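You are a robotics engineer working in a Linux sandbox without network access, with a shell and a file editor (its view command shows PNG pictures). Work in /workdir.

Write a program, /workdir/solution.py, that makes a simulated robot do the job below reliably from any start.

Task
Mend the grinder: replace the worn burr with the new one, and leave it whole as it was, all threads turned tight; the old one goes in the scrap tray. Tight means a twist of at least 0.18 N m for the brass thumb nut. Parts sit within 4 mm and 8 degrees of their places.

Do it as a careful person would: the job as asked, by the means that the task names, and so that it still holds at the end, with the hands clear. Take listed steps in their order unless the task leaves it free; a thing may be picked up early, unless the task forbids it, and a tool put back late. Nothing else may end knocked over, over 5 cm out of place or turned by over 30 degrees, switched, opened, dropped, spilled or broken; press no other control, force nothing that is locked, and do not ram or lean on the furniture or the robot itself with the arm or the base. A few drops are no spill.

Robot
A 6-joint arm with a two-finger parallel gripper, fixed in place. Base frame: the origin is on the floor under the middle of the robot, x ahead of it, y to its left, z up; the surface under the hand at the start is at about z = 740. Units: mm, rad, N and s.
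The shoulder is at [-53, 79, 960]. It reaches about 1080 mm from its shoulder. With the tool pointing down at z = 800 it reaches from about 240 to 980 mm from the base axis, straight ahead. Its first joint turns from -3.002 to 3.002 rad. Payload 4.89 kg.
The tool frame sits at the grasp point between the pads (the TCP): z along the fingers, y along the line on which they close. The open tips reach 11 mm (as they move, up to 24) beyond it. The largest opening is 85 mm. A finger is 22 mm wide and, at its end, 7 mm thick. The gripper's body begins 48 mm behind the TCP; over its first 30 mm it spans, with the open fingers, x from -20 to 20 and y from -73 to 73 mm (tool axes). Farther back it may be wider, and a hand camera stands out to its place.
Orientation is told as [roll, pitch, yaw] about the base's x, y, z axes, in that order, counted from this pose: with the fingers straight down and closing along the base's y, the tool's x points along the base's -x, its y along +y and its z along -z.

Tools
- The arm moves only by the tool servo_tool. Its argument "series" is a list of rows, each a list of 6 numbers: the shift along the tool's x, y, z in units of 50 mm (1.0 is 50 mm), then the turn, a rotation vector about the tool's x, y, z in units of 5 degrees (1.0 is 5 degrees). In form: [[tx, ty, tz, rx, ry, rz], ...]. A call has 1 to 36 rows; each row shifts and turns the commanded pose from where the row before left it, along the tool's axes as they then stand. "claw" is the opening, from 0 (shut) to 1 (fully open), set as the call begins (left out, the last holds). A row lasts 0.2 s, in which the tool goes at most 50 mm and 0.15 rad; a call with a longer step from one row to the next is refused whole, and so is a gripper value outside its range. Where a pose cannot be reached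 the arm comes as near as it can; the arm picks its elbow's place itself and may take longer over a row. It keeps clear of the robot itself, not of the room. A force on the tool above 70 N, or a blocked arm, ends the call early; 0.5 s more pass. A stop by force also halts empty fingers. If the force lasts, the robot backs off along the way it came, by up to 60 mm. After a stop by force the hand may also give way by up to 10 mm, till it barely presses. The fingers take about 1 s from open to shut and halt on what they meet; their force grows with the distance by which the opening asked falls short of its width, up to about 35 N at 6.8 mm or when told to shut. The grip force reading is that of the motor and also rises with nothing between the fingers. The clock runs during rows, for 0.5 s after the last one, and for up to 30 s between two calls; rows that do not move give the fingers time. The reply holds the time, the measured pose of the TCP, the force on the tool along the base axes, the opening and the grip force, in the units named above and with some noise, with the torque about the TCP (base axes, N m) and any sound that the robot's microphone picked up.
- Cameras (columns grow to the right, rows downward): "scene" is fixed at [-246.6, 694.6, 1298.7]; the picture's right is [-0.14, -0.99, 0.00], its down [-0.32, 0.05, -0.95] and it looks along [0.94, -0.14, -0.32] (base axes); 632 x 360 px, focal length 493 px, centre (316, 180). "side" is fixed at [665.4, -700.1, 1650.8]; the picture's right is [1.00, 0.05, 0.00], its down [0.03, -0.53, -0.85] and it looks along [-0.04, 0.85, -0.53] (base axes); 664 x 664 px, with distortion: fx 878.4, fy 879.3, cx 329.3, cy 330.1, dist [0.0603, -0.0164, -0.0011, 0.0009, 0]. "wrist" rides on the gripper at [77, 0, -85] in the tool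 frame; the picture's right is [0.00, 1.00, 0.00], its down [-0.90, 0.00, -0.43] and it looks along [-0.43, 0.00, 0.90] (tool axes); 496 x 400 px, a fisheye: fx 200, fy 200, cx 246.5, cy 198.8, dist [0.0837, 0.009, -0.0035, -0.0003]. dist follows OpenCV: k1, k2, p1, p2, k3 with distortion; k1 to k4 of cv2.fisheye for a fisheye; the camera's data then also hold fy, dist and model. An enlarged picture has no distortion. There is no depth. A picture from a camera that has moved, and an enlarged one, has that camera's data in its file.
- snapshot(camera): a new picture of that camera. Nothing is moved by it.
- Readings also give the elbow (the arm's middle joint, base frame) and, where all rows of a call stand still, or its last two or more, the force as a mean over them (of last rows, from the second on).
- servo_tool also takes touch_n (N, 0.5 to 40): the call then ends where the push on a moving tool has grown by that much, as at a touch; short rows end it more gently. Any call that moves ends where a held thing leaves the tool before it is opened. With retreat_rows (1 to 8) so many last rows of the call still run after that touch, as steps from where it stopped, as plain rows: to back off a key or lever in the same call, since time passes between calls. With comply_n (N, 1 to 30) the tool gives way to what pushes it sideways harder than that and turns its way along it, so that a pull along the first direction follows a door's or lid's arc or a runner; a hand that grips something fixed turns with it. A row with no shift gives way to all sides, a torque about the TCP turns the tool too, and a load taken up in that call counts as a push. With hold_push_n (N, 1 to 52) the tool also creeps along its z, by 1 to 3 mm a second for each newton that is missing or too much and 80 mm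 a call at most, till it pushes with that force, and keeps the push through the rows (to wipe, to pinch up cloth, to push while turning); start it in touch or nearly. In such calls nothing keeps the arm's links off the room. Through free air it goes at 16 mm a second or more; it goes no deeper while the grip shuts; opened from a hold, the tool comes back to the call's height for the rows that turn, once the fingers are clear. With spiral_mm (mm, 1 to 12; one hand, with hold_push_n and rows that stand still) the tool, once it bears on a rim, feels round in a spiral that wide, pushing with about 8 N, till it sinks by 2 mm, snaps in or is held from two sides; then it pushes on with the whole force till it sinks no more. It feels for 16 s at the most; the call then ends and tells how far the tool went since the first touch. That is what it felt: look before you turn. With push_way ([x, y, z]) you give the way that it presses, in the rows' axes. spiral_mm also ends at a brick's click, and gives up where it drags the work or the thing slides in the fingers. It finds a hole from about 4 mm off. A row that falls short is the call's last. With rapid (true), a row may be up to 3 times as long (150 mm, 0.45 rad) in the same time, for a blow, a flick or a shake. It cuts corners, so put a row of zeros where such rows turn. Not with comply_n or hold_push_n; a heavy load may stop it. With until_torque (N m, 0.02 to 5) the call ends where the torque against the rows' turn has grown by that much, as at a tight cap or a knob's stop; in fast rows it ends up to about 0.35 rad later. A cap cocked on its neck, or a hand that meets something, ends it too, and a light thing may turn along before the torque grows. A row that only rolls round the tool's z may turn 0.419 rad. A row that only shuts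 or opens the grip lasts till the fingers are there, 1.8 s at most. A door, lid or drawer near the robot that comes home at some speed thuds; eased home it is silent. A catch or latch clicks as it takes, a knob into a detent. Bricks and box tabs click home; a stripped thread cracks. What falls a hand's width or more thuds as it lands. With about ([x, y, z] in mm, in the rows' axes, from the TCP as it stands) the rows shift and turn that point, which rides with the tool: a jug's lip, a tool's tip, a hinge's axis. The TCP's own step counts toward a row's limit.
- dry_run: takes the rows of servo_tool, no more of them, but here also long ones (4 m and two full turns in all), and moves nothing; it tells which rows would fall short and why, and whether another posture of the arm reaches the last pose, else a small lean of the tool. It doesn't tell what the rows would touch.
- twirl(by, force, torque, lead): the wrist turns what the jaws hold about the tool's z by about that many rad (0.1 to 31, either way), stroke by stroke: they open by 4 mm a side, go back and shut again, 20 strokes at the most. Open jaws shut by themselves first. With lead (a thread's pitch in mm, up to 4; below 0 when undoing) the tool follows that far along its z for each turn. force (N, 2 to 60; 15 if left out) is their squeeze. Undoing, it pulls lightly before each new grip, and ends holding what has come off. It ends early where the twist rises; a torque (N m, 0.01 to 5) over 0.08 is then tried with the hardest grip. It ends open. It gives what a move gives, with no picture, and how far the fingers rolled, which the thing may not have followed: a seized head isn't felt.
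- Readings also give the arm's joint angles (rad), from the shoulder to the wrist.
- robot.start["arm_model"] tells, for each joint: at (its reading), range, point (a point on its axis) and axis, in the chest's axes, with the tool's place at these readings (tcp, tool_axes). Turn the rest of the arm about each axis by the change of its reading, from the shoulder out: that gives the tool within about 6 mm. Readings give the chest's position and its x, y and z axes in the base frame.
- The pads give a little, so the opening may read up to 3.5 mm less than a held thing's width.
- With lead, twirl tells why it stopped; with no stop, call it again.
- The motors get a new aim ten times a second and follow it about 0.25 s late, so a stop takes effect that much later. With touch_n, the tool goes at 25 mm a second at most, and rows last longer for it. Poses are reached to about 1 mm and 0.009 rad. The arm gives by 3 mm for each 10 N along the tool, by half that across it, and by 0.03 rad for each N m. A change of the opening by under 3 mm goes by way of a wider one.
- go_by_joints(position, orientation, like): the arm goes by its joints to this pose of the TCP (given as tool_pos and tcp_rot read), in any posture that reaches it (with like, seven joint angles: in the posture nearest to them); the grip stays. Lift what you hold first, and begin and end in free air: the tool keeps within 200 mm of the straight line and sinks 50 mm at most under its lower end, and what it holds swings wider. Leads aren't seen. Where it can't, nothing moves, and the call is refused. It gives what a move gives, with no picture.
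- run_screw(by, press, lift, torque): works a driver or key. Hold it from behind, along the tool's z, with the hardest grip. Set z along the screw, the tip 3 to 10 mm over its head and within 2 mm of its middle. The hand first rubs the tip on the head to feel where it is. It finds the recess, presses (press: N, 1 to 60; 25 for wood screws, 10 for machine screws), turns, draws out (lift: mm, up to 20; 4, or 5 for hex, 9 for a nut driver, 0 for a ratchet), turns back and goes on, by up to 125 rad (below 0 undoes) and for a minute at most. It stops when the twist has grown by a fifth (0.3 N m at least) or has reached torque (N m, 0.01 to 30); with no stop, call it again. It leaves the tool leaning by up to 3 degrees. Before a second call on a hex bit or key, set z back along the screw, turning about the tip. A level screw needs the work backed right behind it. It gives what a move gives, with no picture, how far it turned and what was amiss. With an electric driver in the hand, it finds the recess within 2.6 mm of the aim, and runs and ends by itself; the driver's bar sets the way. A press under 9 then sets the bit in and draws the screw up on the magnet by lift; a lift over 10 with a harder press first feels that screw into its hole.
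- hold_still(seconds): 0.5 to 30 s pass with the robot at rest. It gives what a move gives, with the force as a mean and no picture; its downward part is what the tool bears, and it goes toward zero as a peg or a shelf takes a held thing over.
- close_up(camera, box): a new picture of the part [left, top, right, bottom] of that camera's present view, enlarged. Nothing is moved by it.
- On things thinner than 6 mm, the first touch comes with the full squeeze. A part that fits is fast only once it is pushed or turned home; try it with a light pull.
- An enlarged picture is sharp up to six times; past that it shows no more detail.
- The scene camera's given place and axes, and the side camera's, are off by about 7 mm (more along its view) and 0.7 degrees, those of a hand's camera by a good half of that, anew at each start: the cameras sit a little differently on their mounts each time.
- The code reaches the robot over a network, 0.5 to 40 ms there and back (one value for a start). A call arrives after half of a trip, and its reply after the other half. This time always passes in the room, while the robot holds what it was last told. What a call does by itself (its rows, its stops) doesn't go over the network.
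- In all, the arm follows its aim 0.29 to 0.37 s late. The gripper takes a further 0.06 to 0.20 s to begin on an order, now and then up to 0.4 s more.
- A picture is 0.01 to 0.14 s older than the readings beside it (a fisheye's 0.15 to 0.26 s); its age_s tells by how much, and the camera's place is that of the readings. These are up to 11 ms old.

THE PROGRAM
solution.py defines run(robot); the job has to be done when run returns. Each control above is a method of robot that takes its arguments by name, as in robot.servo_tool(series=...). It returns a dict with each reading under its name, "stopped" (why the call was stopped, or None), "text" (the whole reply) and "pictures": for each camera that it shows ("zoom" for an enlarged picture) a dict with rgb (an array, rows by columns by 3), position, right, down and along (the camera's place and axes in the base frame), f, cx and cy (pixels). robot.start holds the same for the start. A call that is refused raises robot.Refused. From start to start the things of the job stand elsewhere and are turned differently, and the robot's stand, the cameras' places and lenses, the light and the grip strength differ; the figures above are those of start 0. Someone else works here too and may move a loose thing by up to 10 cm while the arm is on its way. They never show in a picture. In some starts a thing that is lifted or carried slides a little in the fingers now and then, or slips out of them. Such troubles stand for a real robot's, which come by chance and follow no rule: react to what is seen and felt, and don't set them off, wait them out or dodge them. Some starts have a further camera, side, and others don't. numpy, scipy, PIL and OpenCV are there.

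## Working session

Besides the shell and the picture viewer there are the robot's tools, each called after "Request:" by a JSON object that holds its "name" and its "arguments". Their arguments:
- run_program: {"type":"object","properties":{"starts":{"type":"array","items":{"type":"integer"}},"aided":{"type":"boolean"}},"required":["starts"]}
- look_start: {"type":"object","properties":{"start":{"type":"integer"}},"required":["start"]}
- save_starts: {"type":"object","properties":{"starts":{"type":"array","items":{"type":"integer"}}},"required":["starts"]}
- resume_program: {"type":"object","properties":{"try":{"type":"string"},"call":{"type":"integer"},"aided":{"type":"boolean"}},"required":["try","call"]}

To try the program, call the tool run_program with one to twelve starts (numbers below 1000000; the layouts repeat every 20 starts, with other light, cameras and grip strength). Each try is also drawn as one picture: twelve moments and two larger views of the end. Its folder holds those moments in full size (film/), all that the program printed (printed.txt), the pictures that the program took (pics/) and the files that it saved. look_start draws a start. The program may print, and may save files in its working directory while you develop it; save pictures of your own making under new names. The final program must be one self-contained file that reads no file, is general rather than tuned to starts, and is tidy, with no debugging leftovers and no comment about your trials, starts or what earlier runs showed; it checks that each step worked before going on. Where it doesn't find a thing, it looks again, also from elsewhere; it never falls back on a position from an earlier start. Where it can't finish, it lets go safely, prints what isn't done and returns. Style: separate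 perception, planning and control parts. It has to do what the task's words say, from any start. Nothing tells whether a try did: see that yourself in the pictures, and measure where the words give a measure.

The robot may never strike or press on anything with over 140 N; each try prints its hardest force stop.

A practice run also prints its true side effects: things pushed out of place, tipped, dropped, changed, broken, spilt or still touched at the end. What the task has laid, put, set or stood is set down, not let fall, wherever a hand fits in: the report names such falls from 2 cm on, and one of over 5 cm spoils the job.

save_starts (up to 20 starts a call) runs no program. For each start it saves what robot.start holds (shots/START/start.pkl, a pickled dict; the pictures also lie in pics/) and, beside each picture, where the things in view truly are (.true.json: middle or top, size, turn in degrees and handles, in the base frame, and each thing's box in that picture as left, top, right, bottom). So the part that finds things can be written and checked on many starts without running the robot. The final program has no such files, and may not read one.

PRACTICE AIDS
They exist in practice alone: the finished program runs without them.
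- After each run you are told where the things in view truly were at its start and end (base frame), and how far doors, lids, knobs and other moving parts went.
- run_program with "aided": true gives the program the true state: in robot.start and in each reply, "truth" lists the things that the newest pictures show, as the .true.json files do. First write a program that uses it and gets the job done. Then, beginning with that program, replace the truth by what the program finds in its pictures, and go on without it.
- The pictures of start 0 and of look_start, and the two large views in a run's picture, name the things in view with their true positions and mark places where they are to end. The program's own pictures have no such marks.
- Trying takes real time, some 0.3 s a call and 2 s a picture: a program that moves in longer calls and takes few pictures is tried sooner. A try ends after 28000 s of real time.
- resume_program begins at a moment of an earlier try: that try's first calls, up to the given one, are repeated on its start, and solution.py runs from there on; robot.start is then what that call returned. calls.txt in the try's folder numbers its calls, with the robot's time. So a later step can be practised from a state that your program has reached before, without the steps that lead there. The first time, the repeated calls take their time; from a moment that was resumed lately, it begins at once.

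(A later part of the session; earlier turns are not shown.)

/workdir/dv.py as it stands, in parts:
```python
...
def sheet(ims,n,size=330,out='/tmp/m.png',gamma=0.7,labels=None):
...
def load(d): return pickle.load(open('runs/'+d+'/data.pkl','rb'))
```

View /tmp/m.png

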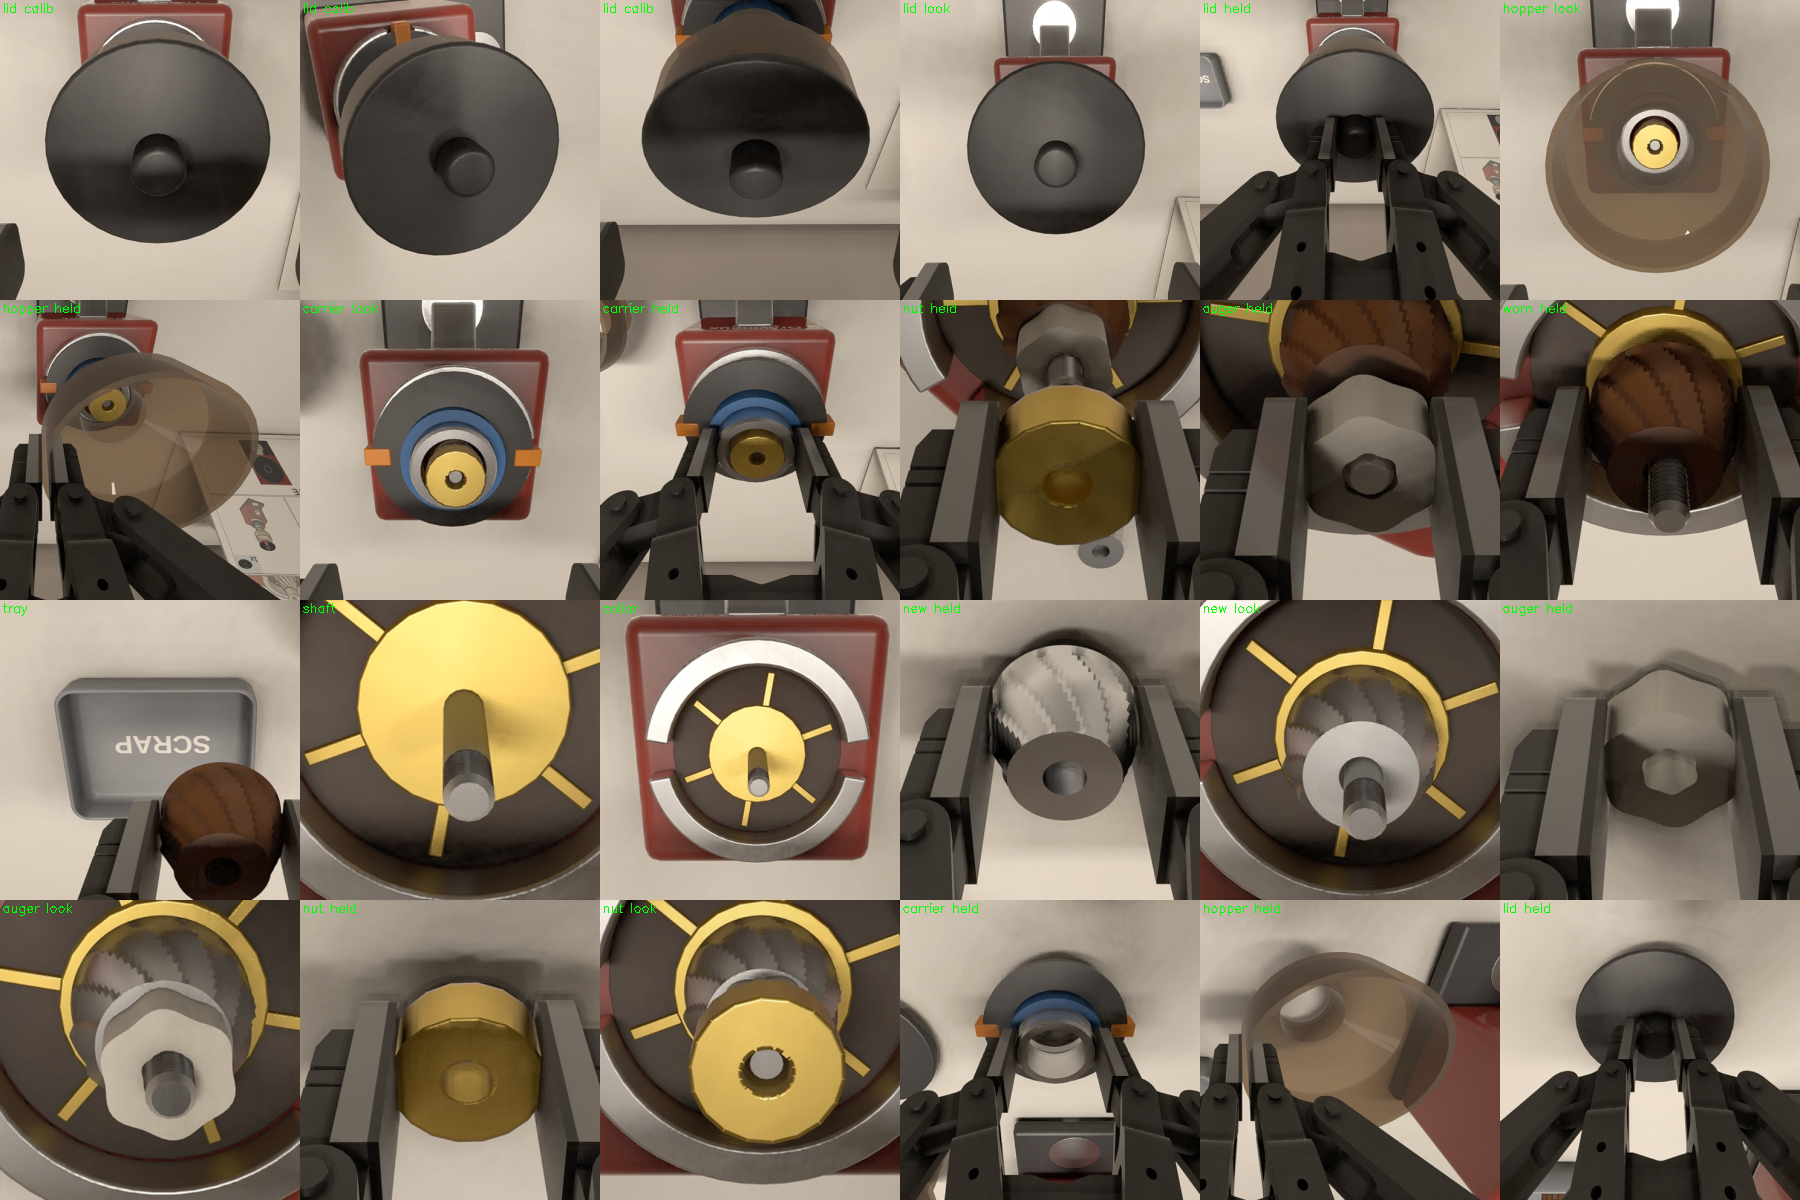

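```bash
cd /workdir && ls && cat aided.py
```

```text
aided.py
base.py
dv.py
lib0.py
mk.sh
mont.py
pics
runs
shots
solution.py
start0
import numpy as np, cv2, time, pickle
from scipy.spatial.transform import Rotation as Rot
np.set_printoptions(precision=2, suppress=True, linewidth=200)
R0=np.diag([-1.,1,-1]); Z=np.array([0,0,1.]); T=740.
LOG=open('log.txt','w')
def log(*a): print(*a,file=LOG,flush=True)
def rpy2R(r): return Rot.from_euler('xyz',r).as_matrix()@R0
def down(yaw,pitch=0,roll=0): return rpy2R([roll,pitch,yaw])
def A(*a): return np.array(a,float)
def tip(w): return 24.3-(57.15-np.sqrt(57.15**2-(w/2-5.3)**2))
def project(c,P):
    Q=(P-c['position'])@np.array([c['right'],c['down'],c['along']]).T
    if c.get('model')=='fisheye':
        r=np.hypot(Q[:,0],Q[:,1]); th=np.arctan2(r,Q[:,2]); k=c['dist']
        td=th*(1+k[0]*th**2+k[1]*th**4+k[2]*th**6+k[3]*th**8)
        xy=Q[:,:2]*(td/np.maximum(r,1e-9))[:,None]
    else: xy=Q[:,:2]/Q[:,2:]
    return xy*[c['f'],c.get('fy',c['f'])]+[c['cx'],c['cy']]
DATA=[]
class Arm:
    def __init__(s,robot):
        s.robot=robot; s.take(robot.start); s.anchor(); s.truth={}; s.note(robot.start)
    def note(s,r):
        for t in r.get('truth',[]):
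            if 'centre' in t or t['name'] not in s.truth: s.truth[t['name']]=t
    def anchor(s): s.cp,s.cR=s.p.copy(),s.R.copy()
    def take(s,r):
        s.r=r; s.p=np.array(r['tool_pos'],float); s.R=rpy2R(r['tcp_rot']); s.F=np.array(r.get('mean force',r['contact_force'])); s.T=np.array(r['ft_torque']); s.w=r['width']
    def show(s,tag=''):
        r=s.r
        extra=[l[:200] for l in r['text'].split('\n') if l.split(':')[0] not in ('time_s','tool_pos','tcp_rot','contact_force','ft_torque','width','grasp_force','joint angles','elbow','chest position','chest axes',"joints allow a turn about the tool's z of")]
        log(tag,'t',r.get('time_s'),'p',r.get('tool_pos'),'r',r.get('tcp_rot'),'F',r.get('contact_force'),'T',r.get('ft_torque'),'w',r.get('width'),r.get('grasp_force'),extra)
    def rows(s,p,R,step=45,ang=0.14):
        rv=Rot.from_matrix(s.cR.T@R).as_rotvec(); d=p-s.cp
        n=max(1,int(np.ceil(max(np.linalg.norm(d)/step,np.linalg.norm(rv)/ang))))
        out=[];Rk=s.cR
        nd=int(np.clip(np.linalg.norm(d)/0.3,1,n)); nr=int(np.clip(np.linalg.norm(rv)/0.01,1,n))
        for k in range(n):
            r=rv/nr*(k<nr)
            out.append(list(Rk.T@d/nd/50*(k<nd))+list(r/np.radians(5)))
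            Rk=Rk@Rot.from_rotvec(r).as_matrix()
        return [[float(x) for x in r] for r in out]
    def servo(s,rows,tag='',**kw):
        p0,R0_=s.cp.copy(),s.cR.copy()
        s.take(s.robot.servo_tool(series=rows,**kw)); s.show(tag)
        for r in rows:
            s.cp=s.cp+s.cR@np.array(r[:3])*50; s.cR=s.cR@Rot.from_rotvec(np.radians(5)*np.array(r[3:])).as_matrix()
        if s.r['stopped'] and "row's line" in s.r['stopped'] and np.linalg.norm(s.cp-p0)>0.5:
            d=(s.cp-p0)/np.linalg.norm(s.cp-p0); s.cp=p0+d*((s.p-p0)@d)
        elif s.r['stopped'] or 'hold_push_n' in kw or 'comply_n' in kw: s.anchor()
    def move(s,p,R=None,step=45,ang=0.14,still=0,**kw):
        R=s.cR if R is None else R
        rows=s.rows(np.array(p,float),R,step,ang)+[[0.]*6]*still
        while rows:
            s.servo(rows[:36],tag='mv->%s'%np.array(p,float),**kw); rows=rows[36:]
            if s.r['stopped']: break
        return s.r['stopped']
    def fine(s,p,R=None):
        R=s.cR if R is None else R
        s.move(p,R,step=10,still=1)
        for i in range(3):
            e=(p-s.p); er=Rot.from_matrix(R@s.R.T).as_rotvec()
            if np.hypot(*e[:2])<0.5 and np.linalg.norm(er)<0.007: break
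            s.cp=s.cp-0.7*e; s.cR=Rot.from_rotvec(-0.7*er).as_matrix()@s.cR
            s.move(p,R,still=1)
    def grip(s,w,n=1): s.servo([[0.]*6]*n,tag='grip %g'%w,claw=float(np.clip(w/85,0,1)))
    def snap(s,tag,c='wrist'):
        r=s.robot.snapshot(camera=c); s.note(r); pic=r['pictures'][c]
        DATA.append(dict(tag=tag,pic=pic,p=s.p,R=s.R,w=s.w,truth=r.get('truth'))); return pic
    def zoom(s,tag,P,half):
        M=np.array([[0,1,0],[-.9,0,-.43],[-.43,0,.9]])@s.R.T
        pic=dict(s.robot.start['pictures']['wrist']) if 'wrist' in s.robot.start.get('pictures',{}) else dict(f=200.,cx=246.5,cy=198.8,model='fisheye',dist=[0.0837, 0.009, -0.0035, -0.0003])
        pic.update(position=s.p+s.R@A(77,0,-85),right=M[0],down=M[1],along=M[2])
        u=project(pic,np.array(P,float)[None])[0]
        d=np.linalg.norm(np.array(P)-pic['position']); h=half*pic['f']/d
        box=[max(0,u[0]-h),max(0,u[1]-h),min(496,u[0]+h),min(400,u[1]+h)]
        r=s.robot.close_up(camera='wrist',box=[int(round(b)) for b in box]); s.note(r)
        DATA.append(dict(tag=tag,pic=r['pictures']['zoom'],p=s.p,R=s.R,w=s.w,truth=r.get('truth')))
        log('ZOOM',tag,[(t['name'],t.get('centre'),t.get('yaw'),t.get('tilt')) for t in r.get('truth',[]) if t['name']==NAMES.get(tag.split()[0])])
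NAMES=dict(lid='grinder lid',hopper='grinder hopper',carrier='ring carrier',nut='brass thumb nut',auger='bean auger',worn='worn burr',new='new burr')
#            seat  tipz  width open  radius height  offset
PARTS=dict(lid=(218,12,23,45,51,28,0),hopper=(140,67,4,26,50,85,48.2),carrier=(117,25,44,62,50,35,0),nut=(151,4,28,44,14,15,0),auger=(139,2,21.4,38,12,12,0),worn=(115,3,36,47,18,24,0),new=(115,3,36,47,18,24,0))
def run(robot):
    try: job(robot)
    finally: pickle.dump(DATA,open('data.pkl','wb'))
def job(robot):
    a=Arm(robot)
    t=a.truth['ring carrier']; G=A(*t['centre'][:2],0); gy=np.radians(t['yaw']); ex=A(np.cos(gy),np.sin(gy),0); ey=A(-np.sin(gy),np.cos(gy),0); Y=gy+np.pi/2
    B=A(*a.truth['new burr']['centre'][:2],0)
    a.move(G-ey*150+1150*Z,down(Y)); a.snap('overview')
    a.move(G-ex*100+1150*Z,down(Y)); a.snap('overview')
    for dy,pi,ro,h,off in [(0,0,0,1040,0),(1.5,0,0,1040,0),(1.5,0,0.3,1080,0),(0,-0.35,0,1040,0),(-1.5,0,0,1040,30),(-1.5,0.2,0,1100,0),(0,0,0,1120,40)]:
        R=down(Y+dy,pi,ro); a.move(G+968*Z-R[:,2]*(h-968)+R[:,1]*off,R,still=2); a.zoom('lid calib',G+968*Z,65)
    spots={}; cand=[G+ex*x+ey*y for x,y in [(160,-60),(160,-200),(20,-230),(-130,-200),(-170,-70),(290,-130),(-260,-170)]]
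    cand=[c for c in cand if np.linalg.norm(c-B)>110]
    for n,c in zip(['hopper','lid','carrier','nut','auger'],cand): spots[n]=c
    yaws=dict(lid=Y,hopper=Y,carrier=Y,nut=Y,auger=Y+np.pi/6,worn=Y,new=Y)
    def tcp(n,xy,bottom,R): 
        p=PARTS[n]; return xy*[1,1,0]+Z*(bottom+p[1]+tip(p[2]))-R[:,1]*p[6]
    def travel(p,R,h,**kw):
        if a.cp[2]<h-1: a.move(a.cp*[1,1,0]+h*Z,step=30)
        a.move(p*[1,1,0]+h*Z,R,step=30,**kw)
    def look(n,xy,bottom,h,R):
        p=PARTS[n]; top=bottom+p[5]
        P=xy+Z*(top+(65 if p[4]>20 else 50))-R[:,0]*25
        travel(P,R,max(h,P[2]),claw=1.); a.move(P,still=2)
        a.zoom(n+' look',xy+Z*(top-p[5]/3),p[4]*1.25+10)
        t=a.truth[NAMES[n]]; return A(*t['centre'][:2],0)
    def pick(n,xy,bottom,R):
        p=PARTS[n]; P=tcp(n,xy,bottom,R)
        a.move(P*[1,1,0]+Z*a.cp[2],R,claw=p[3]/85)
        a.fine(P+Z*(p[5]-p[1]+6),R)
        a.move(P,step=4,touch_n=6); a.grip(0)
    def inhand(n):
        p=PARTS[n]; a.zoom(n+' held',a.p+a.R[:,2]*(tip(p[2])+p[1]-p[5]*0.7)+a.R[:,1]*p[6],p[4]*1.25+10)
    def put(n,xy,h,R,floor=T):
        P=tcp(n,xy,floor,R); travel(P,R,h); inhand(n); a.move(P+Z*12,step=25); a.move(P-Z*8,step=2,touch_n=2.5); a.grip(PARTS[n][3]); a.move(P+Z*(PARTS[n][5]-PARTS[n][1]+15),step=20)
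    JA="joints allow a turn about the tool's z of"
    def roll(d,first=[],**kw):
        k=int(np.ceil(abs(d)/0.4)); a.servo(first+[[0,0,0,0,0,-d/k/np.radians(5)]]*k,'roll',**kw)
    H=dict(lid=1040,hopper=1030,carrier=975,nut=945,auger=945,worn=945,new=945)
    h=1060
    for n in ['lid','hopper','carrier','nut','auger','worn']:
        R=down(yaws[n]); bottom=T+PARTS[n][0]
        look(n,G,bottom,h,R); pick(n,G,bottom,R)
        if n=='nut':
            z=a.cp[2]; a.servo([[0,0,0,0,0,-1.5]]*3+[[0]*6]*2,'break')
            turned=0.39
            for k in range(14):
                a.grip(38); roll(-(a.r[JA][0]-0.25),first=[[0,0,(a.cp[2]-(z+turned*1.25/6.283))/50,0,0,0]])
                a.grip(0); z0=a.p[2]
                a.servo(([[0,0,0,0,0,-0.4/np.radians(5)]]*7+[[0,0,-2.8/6.283*1.25/50,0,0,0]])*2+[[0,0,-2.5/50,0,0,0]]+[[0]*6]*3,'stroke'); turned+=5.6
                log('PULL',turned,a.p[2]-z0,a.F)
                if a.p[2]-z0>2.2:
                    if not a.move(a.cp+Z*4,step=2,touch_n=6): break
        a.move(a.cp+Z*10,step=3,still=2); inhand(n)
        assert not a.move(a.cp*[1,1,0]+Z*H[n],step=6,touch_n=12)
        if n=='nut': roll(-(a.r[JA][0]+a.r[JA][1])/2)
        if n=='worn':
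            t=a.truth['scrap tray']; C=A(*t.get('centre',t.get('top'))[:2],0)
            travel(C-ey*60-ex*40,R,945); a.snap('tray'); a.zoom('tray',C+755*Z,100)
            put(n,C-ex*25-ey*20,850,R,T+4); h=945
        else: put(n,spots[n],H[n],R); h=H[n]
    travel(G-ex*0,down(Y),945,claw=1.); a.move(G+950*Z+ey*25,still=2); a.zoom('shaft',G+885*Z,25)
    a.move(G+1000*Z+ey*25,still=2); a.zoom('collar',G+865*Z,60); a.snap('bare')
    spots['new']=B
    for n in ['new','auger','nut','carrier','hopper','lid']:
        R=down(yaws[n]); p=PARTS[n]
        if n=='new':
            d=B-G; u,v=d@ex,d@ey
            R=down(Y+(-np.pi/2 if u<-95 and abs(v)<100 else (np.pi/2 if v>100 and u>-95 else 0)))
        xy=look(n,spots[n],T,h,R)
        if np.linalg.norm(xy-spots[n])>15: log('MOVED',n,xy,spots[n]); xy=look(n,xy,T,0,R)
        pick(n,xy,T,R); a.move(a.cp+Z*10,step=3,still=2); inhand(n)
        R=down(yaws[n]); P=tcp(n,G,T+p[0],R)
        travel(P,R,H[n]); h=max(H[n],T+p[0]+p[5]+45)
        entry=dict(new=46,auger=22,nut=10,carrier=49,hopper=26,lid=7)[n]
        a.fine(P+Z*(entry+5),R); inhand(n)
        if n!='nut':
            a.move(P-Z*4,step=2,touch_n=5); log('SEAT',n,a.p-P)
            if a.p[2]-P[2]>3:
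                a.servo([[0]*6]*3,'spiral',hold_push_n=8,spiral_mm=4); a.move(a.cp*[1,1,0]+Z*(P[2]-4),step=2,touch_n=5); log('SEAT2',n,a.p-P)
            a.grip(p[3])
        else:
            a.move(P,step=1,touch_n=3); log('SEAT',n,a.p-P)
            a.servo([[0,0,0,0,0,-1.5]]*16+[[0]*6]*2,'back',hold_push_n=4)
            a.servo([[0,0,0,0,0,1.6]]*32+[[0]*6]*2,'start',hold_push_n=4,until_torque=0.15)
            c=a.cp.copy(); a.move(c+Z*3,still=3); log('PULL',a.p-c,a.F); a.move(c+Z*1)
            for k in range(12):
                z=a.p[2]; log('LEFT',z-P[2])
                if z-P[2]<1.8: break
                a.grip(38); roll(-(a.r[JA][1]+0.25)); a.move(G+Z*z); a.grip(0)
                a.servo(([[0,0,0,0,0,0.4/np.radians(5)]]*7+[[0,0,2.8/6.283*1.25/50,0,0,0]])*2+[[0]*6]*2,'stroke',until_torque=0.15)
                if a.r['stopped']: break
            a.grip(38); roll(-(a.r[JA][1]+0.25))
            for k in range(3):
                a.take(robot.twirl(by=31,force=20,lead=1.25,torque=0.3)); a.show('twirl'); a.anchor()
                if 'stopped' in a.r['text']: break
        a.move(a.cp+Z*(p[5]-p[1]+12),step=10)
        if n=='nut': roll(-(a.r[JA][0]+a.r[JA][1])/2)
        look(n,G,T+p[0],0,R)
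    a.move(a.cp+60*Z)
```

```bash
cd /workdir && cat dv.py mont.py; ls runs; ls runs/013_start4; ls shots/0 shots/0/*; python3 -c "import cv2,scipy,numpy;print(cv2.__version__,scipy.__version__,numpy.__version__)"
```

```text
import numpy as np, cv2, pickle
def sheet(ims,n,size=330,out='/tmp/m.png',gamma=0.7,labels=None):
    T=[]
    for k,i in enumerate(ims):
        i=np.asarray(i)
        if i.ndim==2: i=np.dstack([i]*3)
        s=size/max(i.shape[:2]); i=cv2.resize(np.clip(i,0,255).astype('uint8'),None,fx=s,fy=s,interpolation=cv2.INTER_AREA)
        t=np.zeros((size,size,3),'uint8'); t[:i.shape[0],:i.shape[1]]=(255*(i[:size,:size]/255.)**gamma)
        if labels: cv2.putText(t,str(labels[k]),(2,12),0,0.42,(0,255,0),1)
        T.append(t)
    while len(T)%n: T.append(T[0]*0)
    cv2.imwrite(out,np.vstack([np.hstack(T[i:i+n]) for i in range(0,len(T),n)])[...,::-1])
def load(d): return pickle.load(open('runs/'+d+'/data.pkl','rb'))
import sys,numpy as np
from PIL import Image,ImageDraw
def mont(files,n,out,scale=1.0,gamma=1.0,label=True,crop=None):
    ims=[Image.open(f).convert('RGB') for f in files]
    if crop: ims=[i.crop(crop) for i in ims]
    ims=[i.resize((int(i.width*scale),int(i.height*scale)),Image.LANCZOS) for i in ims]
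    w=max(i.width for i in ims);h=max(i.height for i in ims)
    M=Image.new('RGB',(w*n,h*((len(ims)+n-1)//n)))
    for k,i in enumerate(ims):
        i=Image.fromarray((255*(np.array(i)/255.)**gamma).astype('uint8'))
        if label: ImageDraw.Draw(i).text((2,2),'/'.join(files[k].split('/')[-3::2]),fill=(0,255,0))
        M.paste(i,(w*(k%n),h*(k//n)))
    M.save(out)
if __name__=='__main__':
    mont(sys.argv[4:],int(sys.argv[1]),'/tmp/m.png',float(sys.argv[2]),float(sys.argv[3]))
002_start1
003_start1
004_start1
005_start1
006_start1
007_start1
008_start1
009_start1
010_start1
011_start1
012_start1
012_start3
012_start4
013_start1
013_start15
013_start16
013_start2
013_start4
013_start9
014_start1
014_start10
014_start16
014_start17
014_start21
014_start36
014_start7
014_start9
calls.txt
data.pkl
film
film.png
log.txt
pics
printed.txt
solution.py
shots/0/start.pkl

shots/0:
pics
start.pkl

shots/0/pics:
000_scene.json
000_scene.png
000_scene.true.json
000_side.json
000_side.png
000_side.true.json
000_wrist.json
000_wrist.png
000_wrist.true.json
4.12.0 1.16.1 2.3.5
```

```bash
cd /workdir && python3 - <<'E'
from dv import *
D=load('013_start4')
print([d['tag'] for d in D])
sheet([d['pic']['rgb'] for d in D[:24]],6,size=300,labels=[d['tag'] for d in D[:24]])
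import shutil; shutil.copy('/tmp/m.png','/tmp/m1.png')
sheet([d['pic']['rgb'] for d in D[24:]],6,size=300,labels=[d['tag'] for d in D[24:]])
E
```

```text
['overview', 'overview', 'lid calib', 'lid calib', 'lid calib', 'lid calib', 'lid calib', 'lid calib', 'lid calib', 'lid look', 'lid held', 'lid held', 'hopper look', 'hopper held', 'hopper held', 'carrier look', 'carrier held', 'carrier held', 'nut look', 'nut held', 'nut held', 'auger look', 'auger held', 'auger held', 'worn look', 'worn held', 'tray', 'tray', 'worn held', 'shaft', 'collar', 'bare', 'new look', 'new held', 'new held', 'new look', 'auger look', 'auger held', 'auger held', 'auger look', 'nut look', 'nut held', 'nut held', 'nut look', 'carrier look', 'carrier held', 'carrier held', 'carrier look', 'hopper look', 'hopper held', 'hopper held', 'hopper look', 'lid look', 'lid held', 'lid held', 'lid look']
```

View /tmp/m1.png

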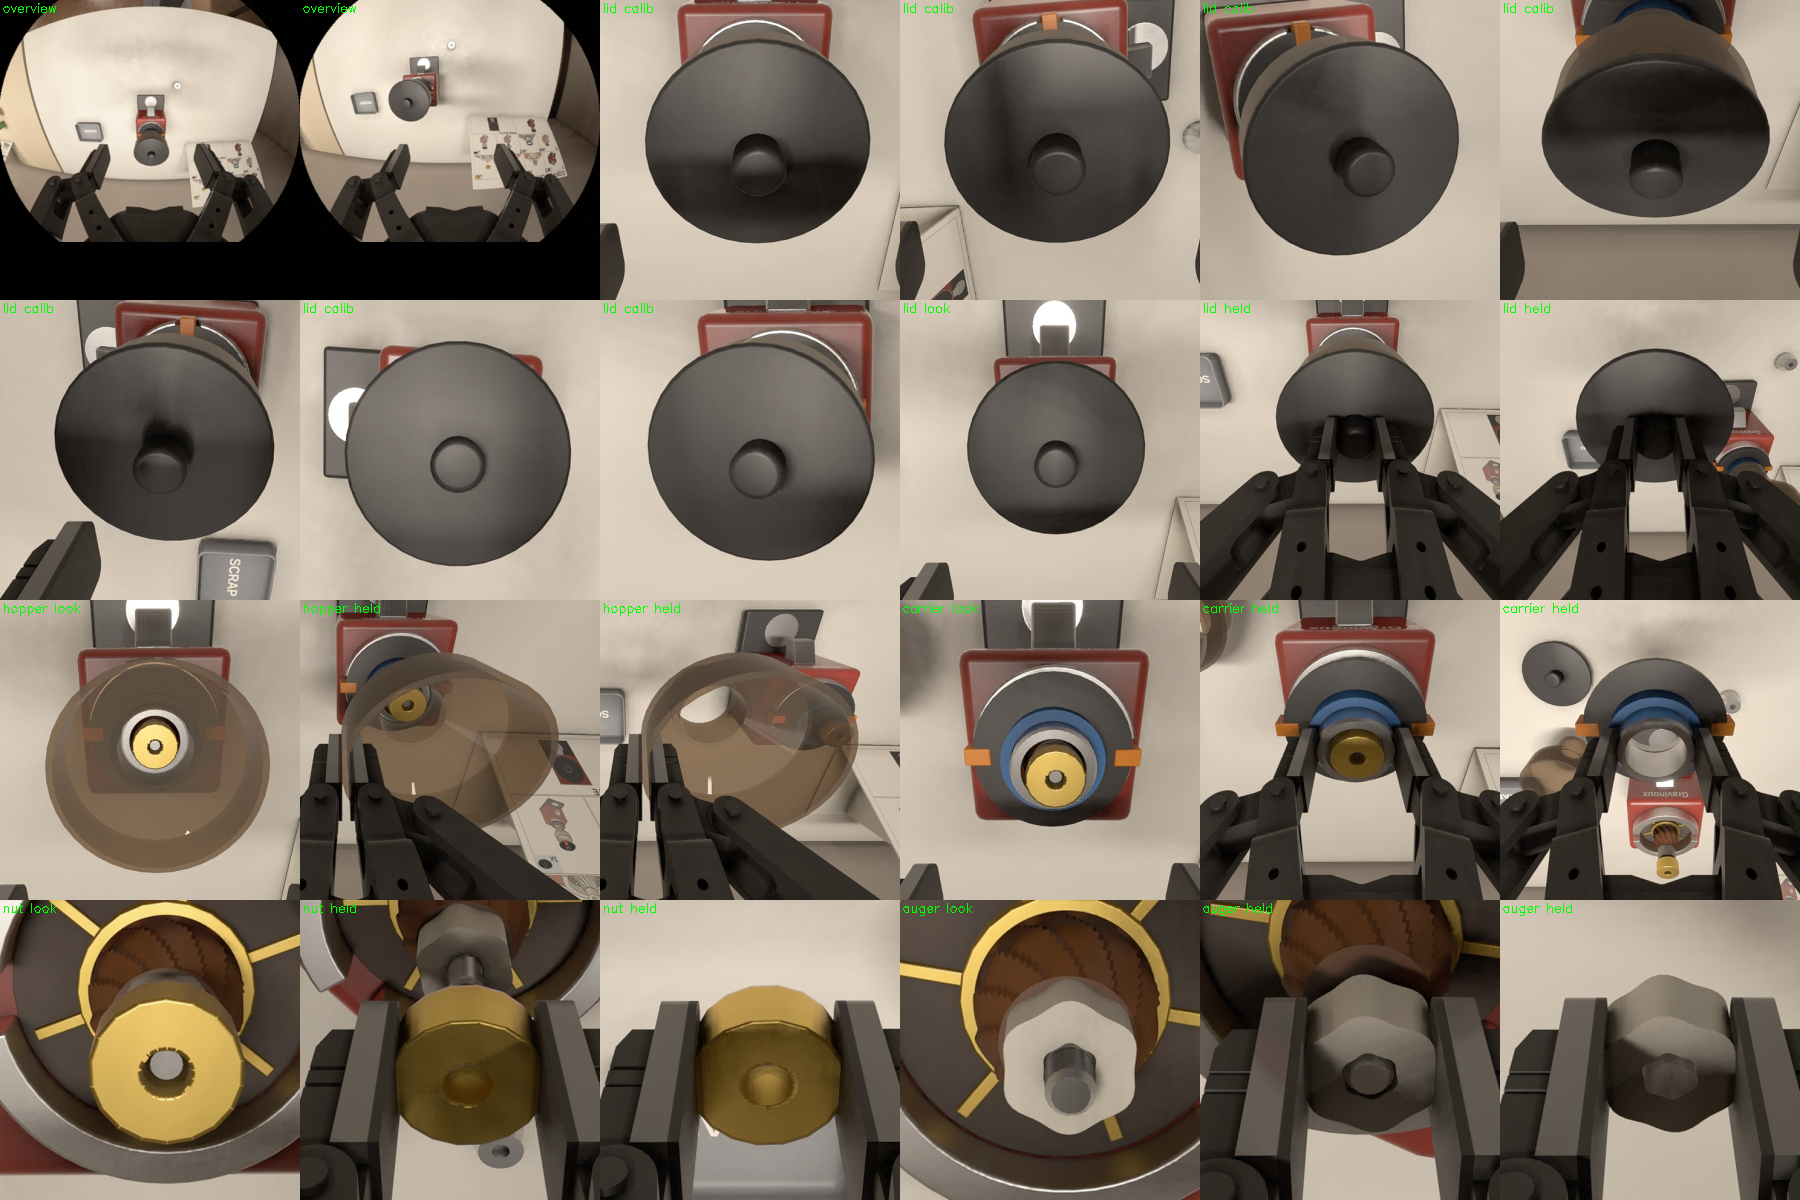

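View /tmp/m.png

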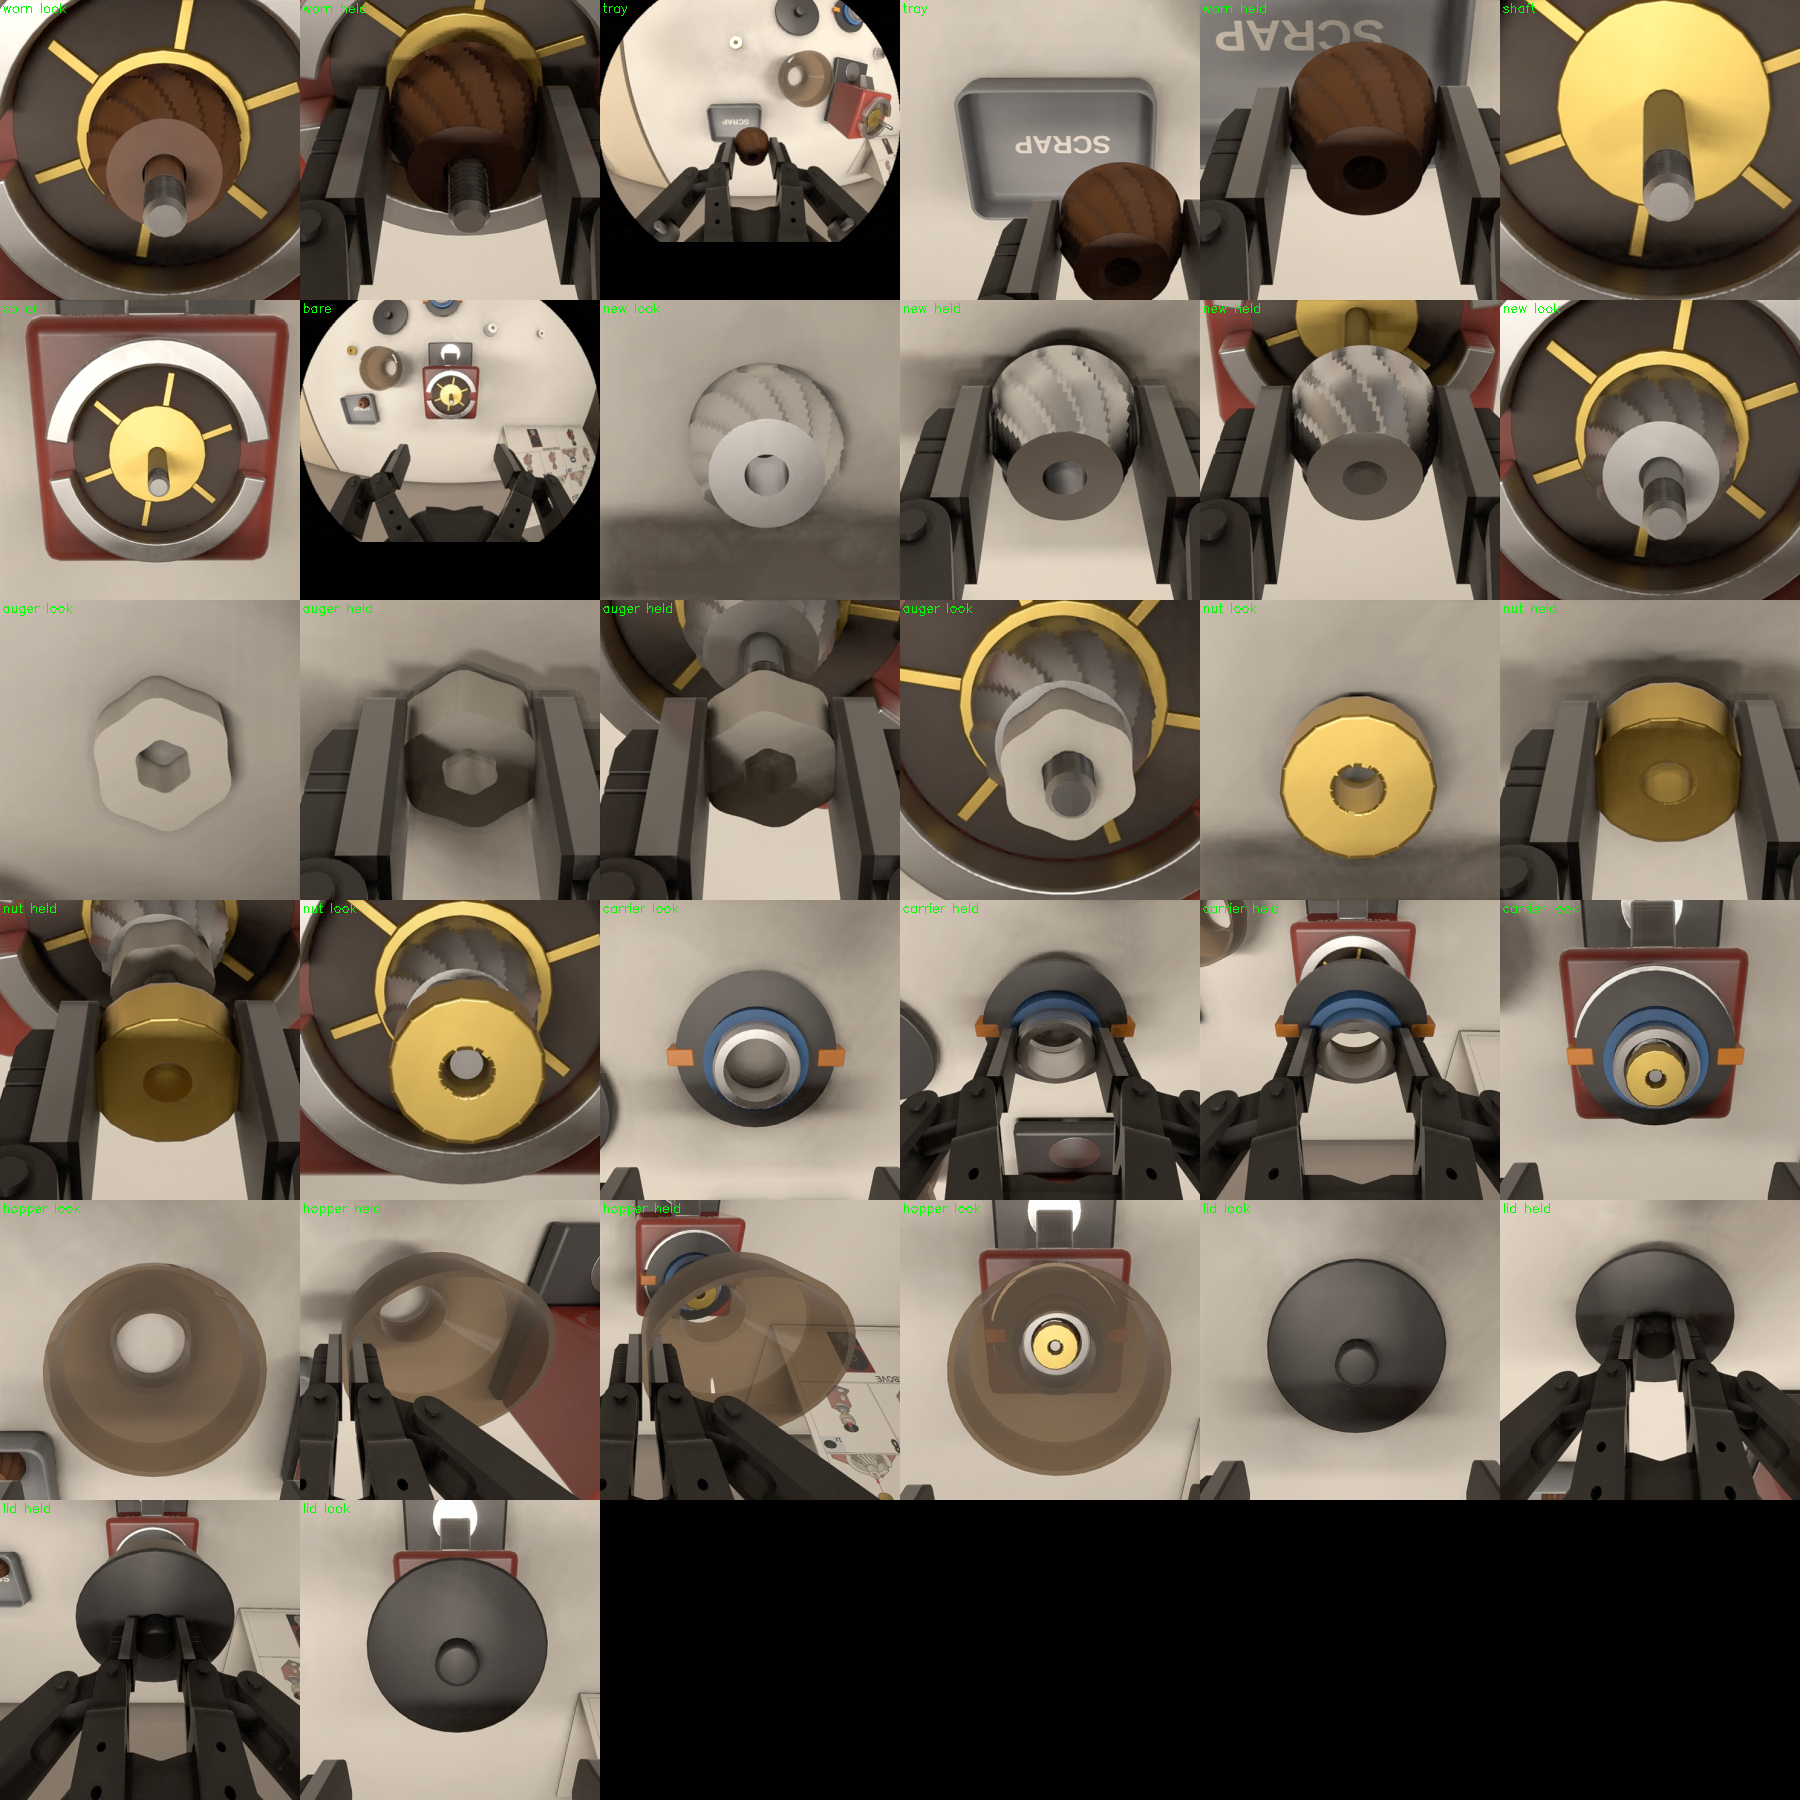

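```bash
cd /workdir && python3 mont.py 4 0.75 0.8 $(for i in $(seq 0 19); do echo shots/$i/pics/000_scene.png; done) && cp /tmp/m.png /tmp/m1.png && python3 mont.py 5 0.75 0.8 $(for i in $(seq 0 19); do echo shots/$i/pics/000_wrist.png; done)
```

```text
(no output)
```

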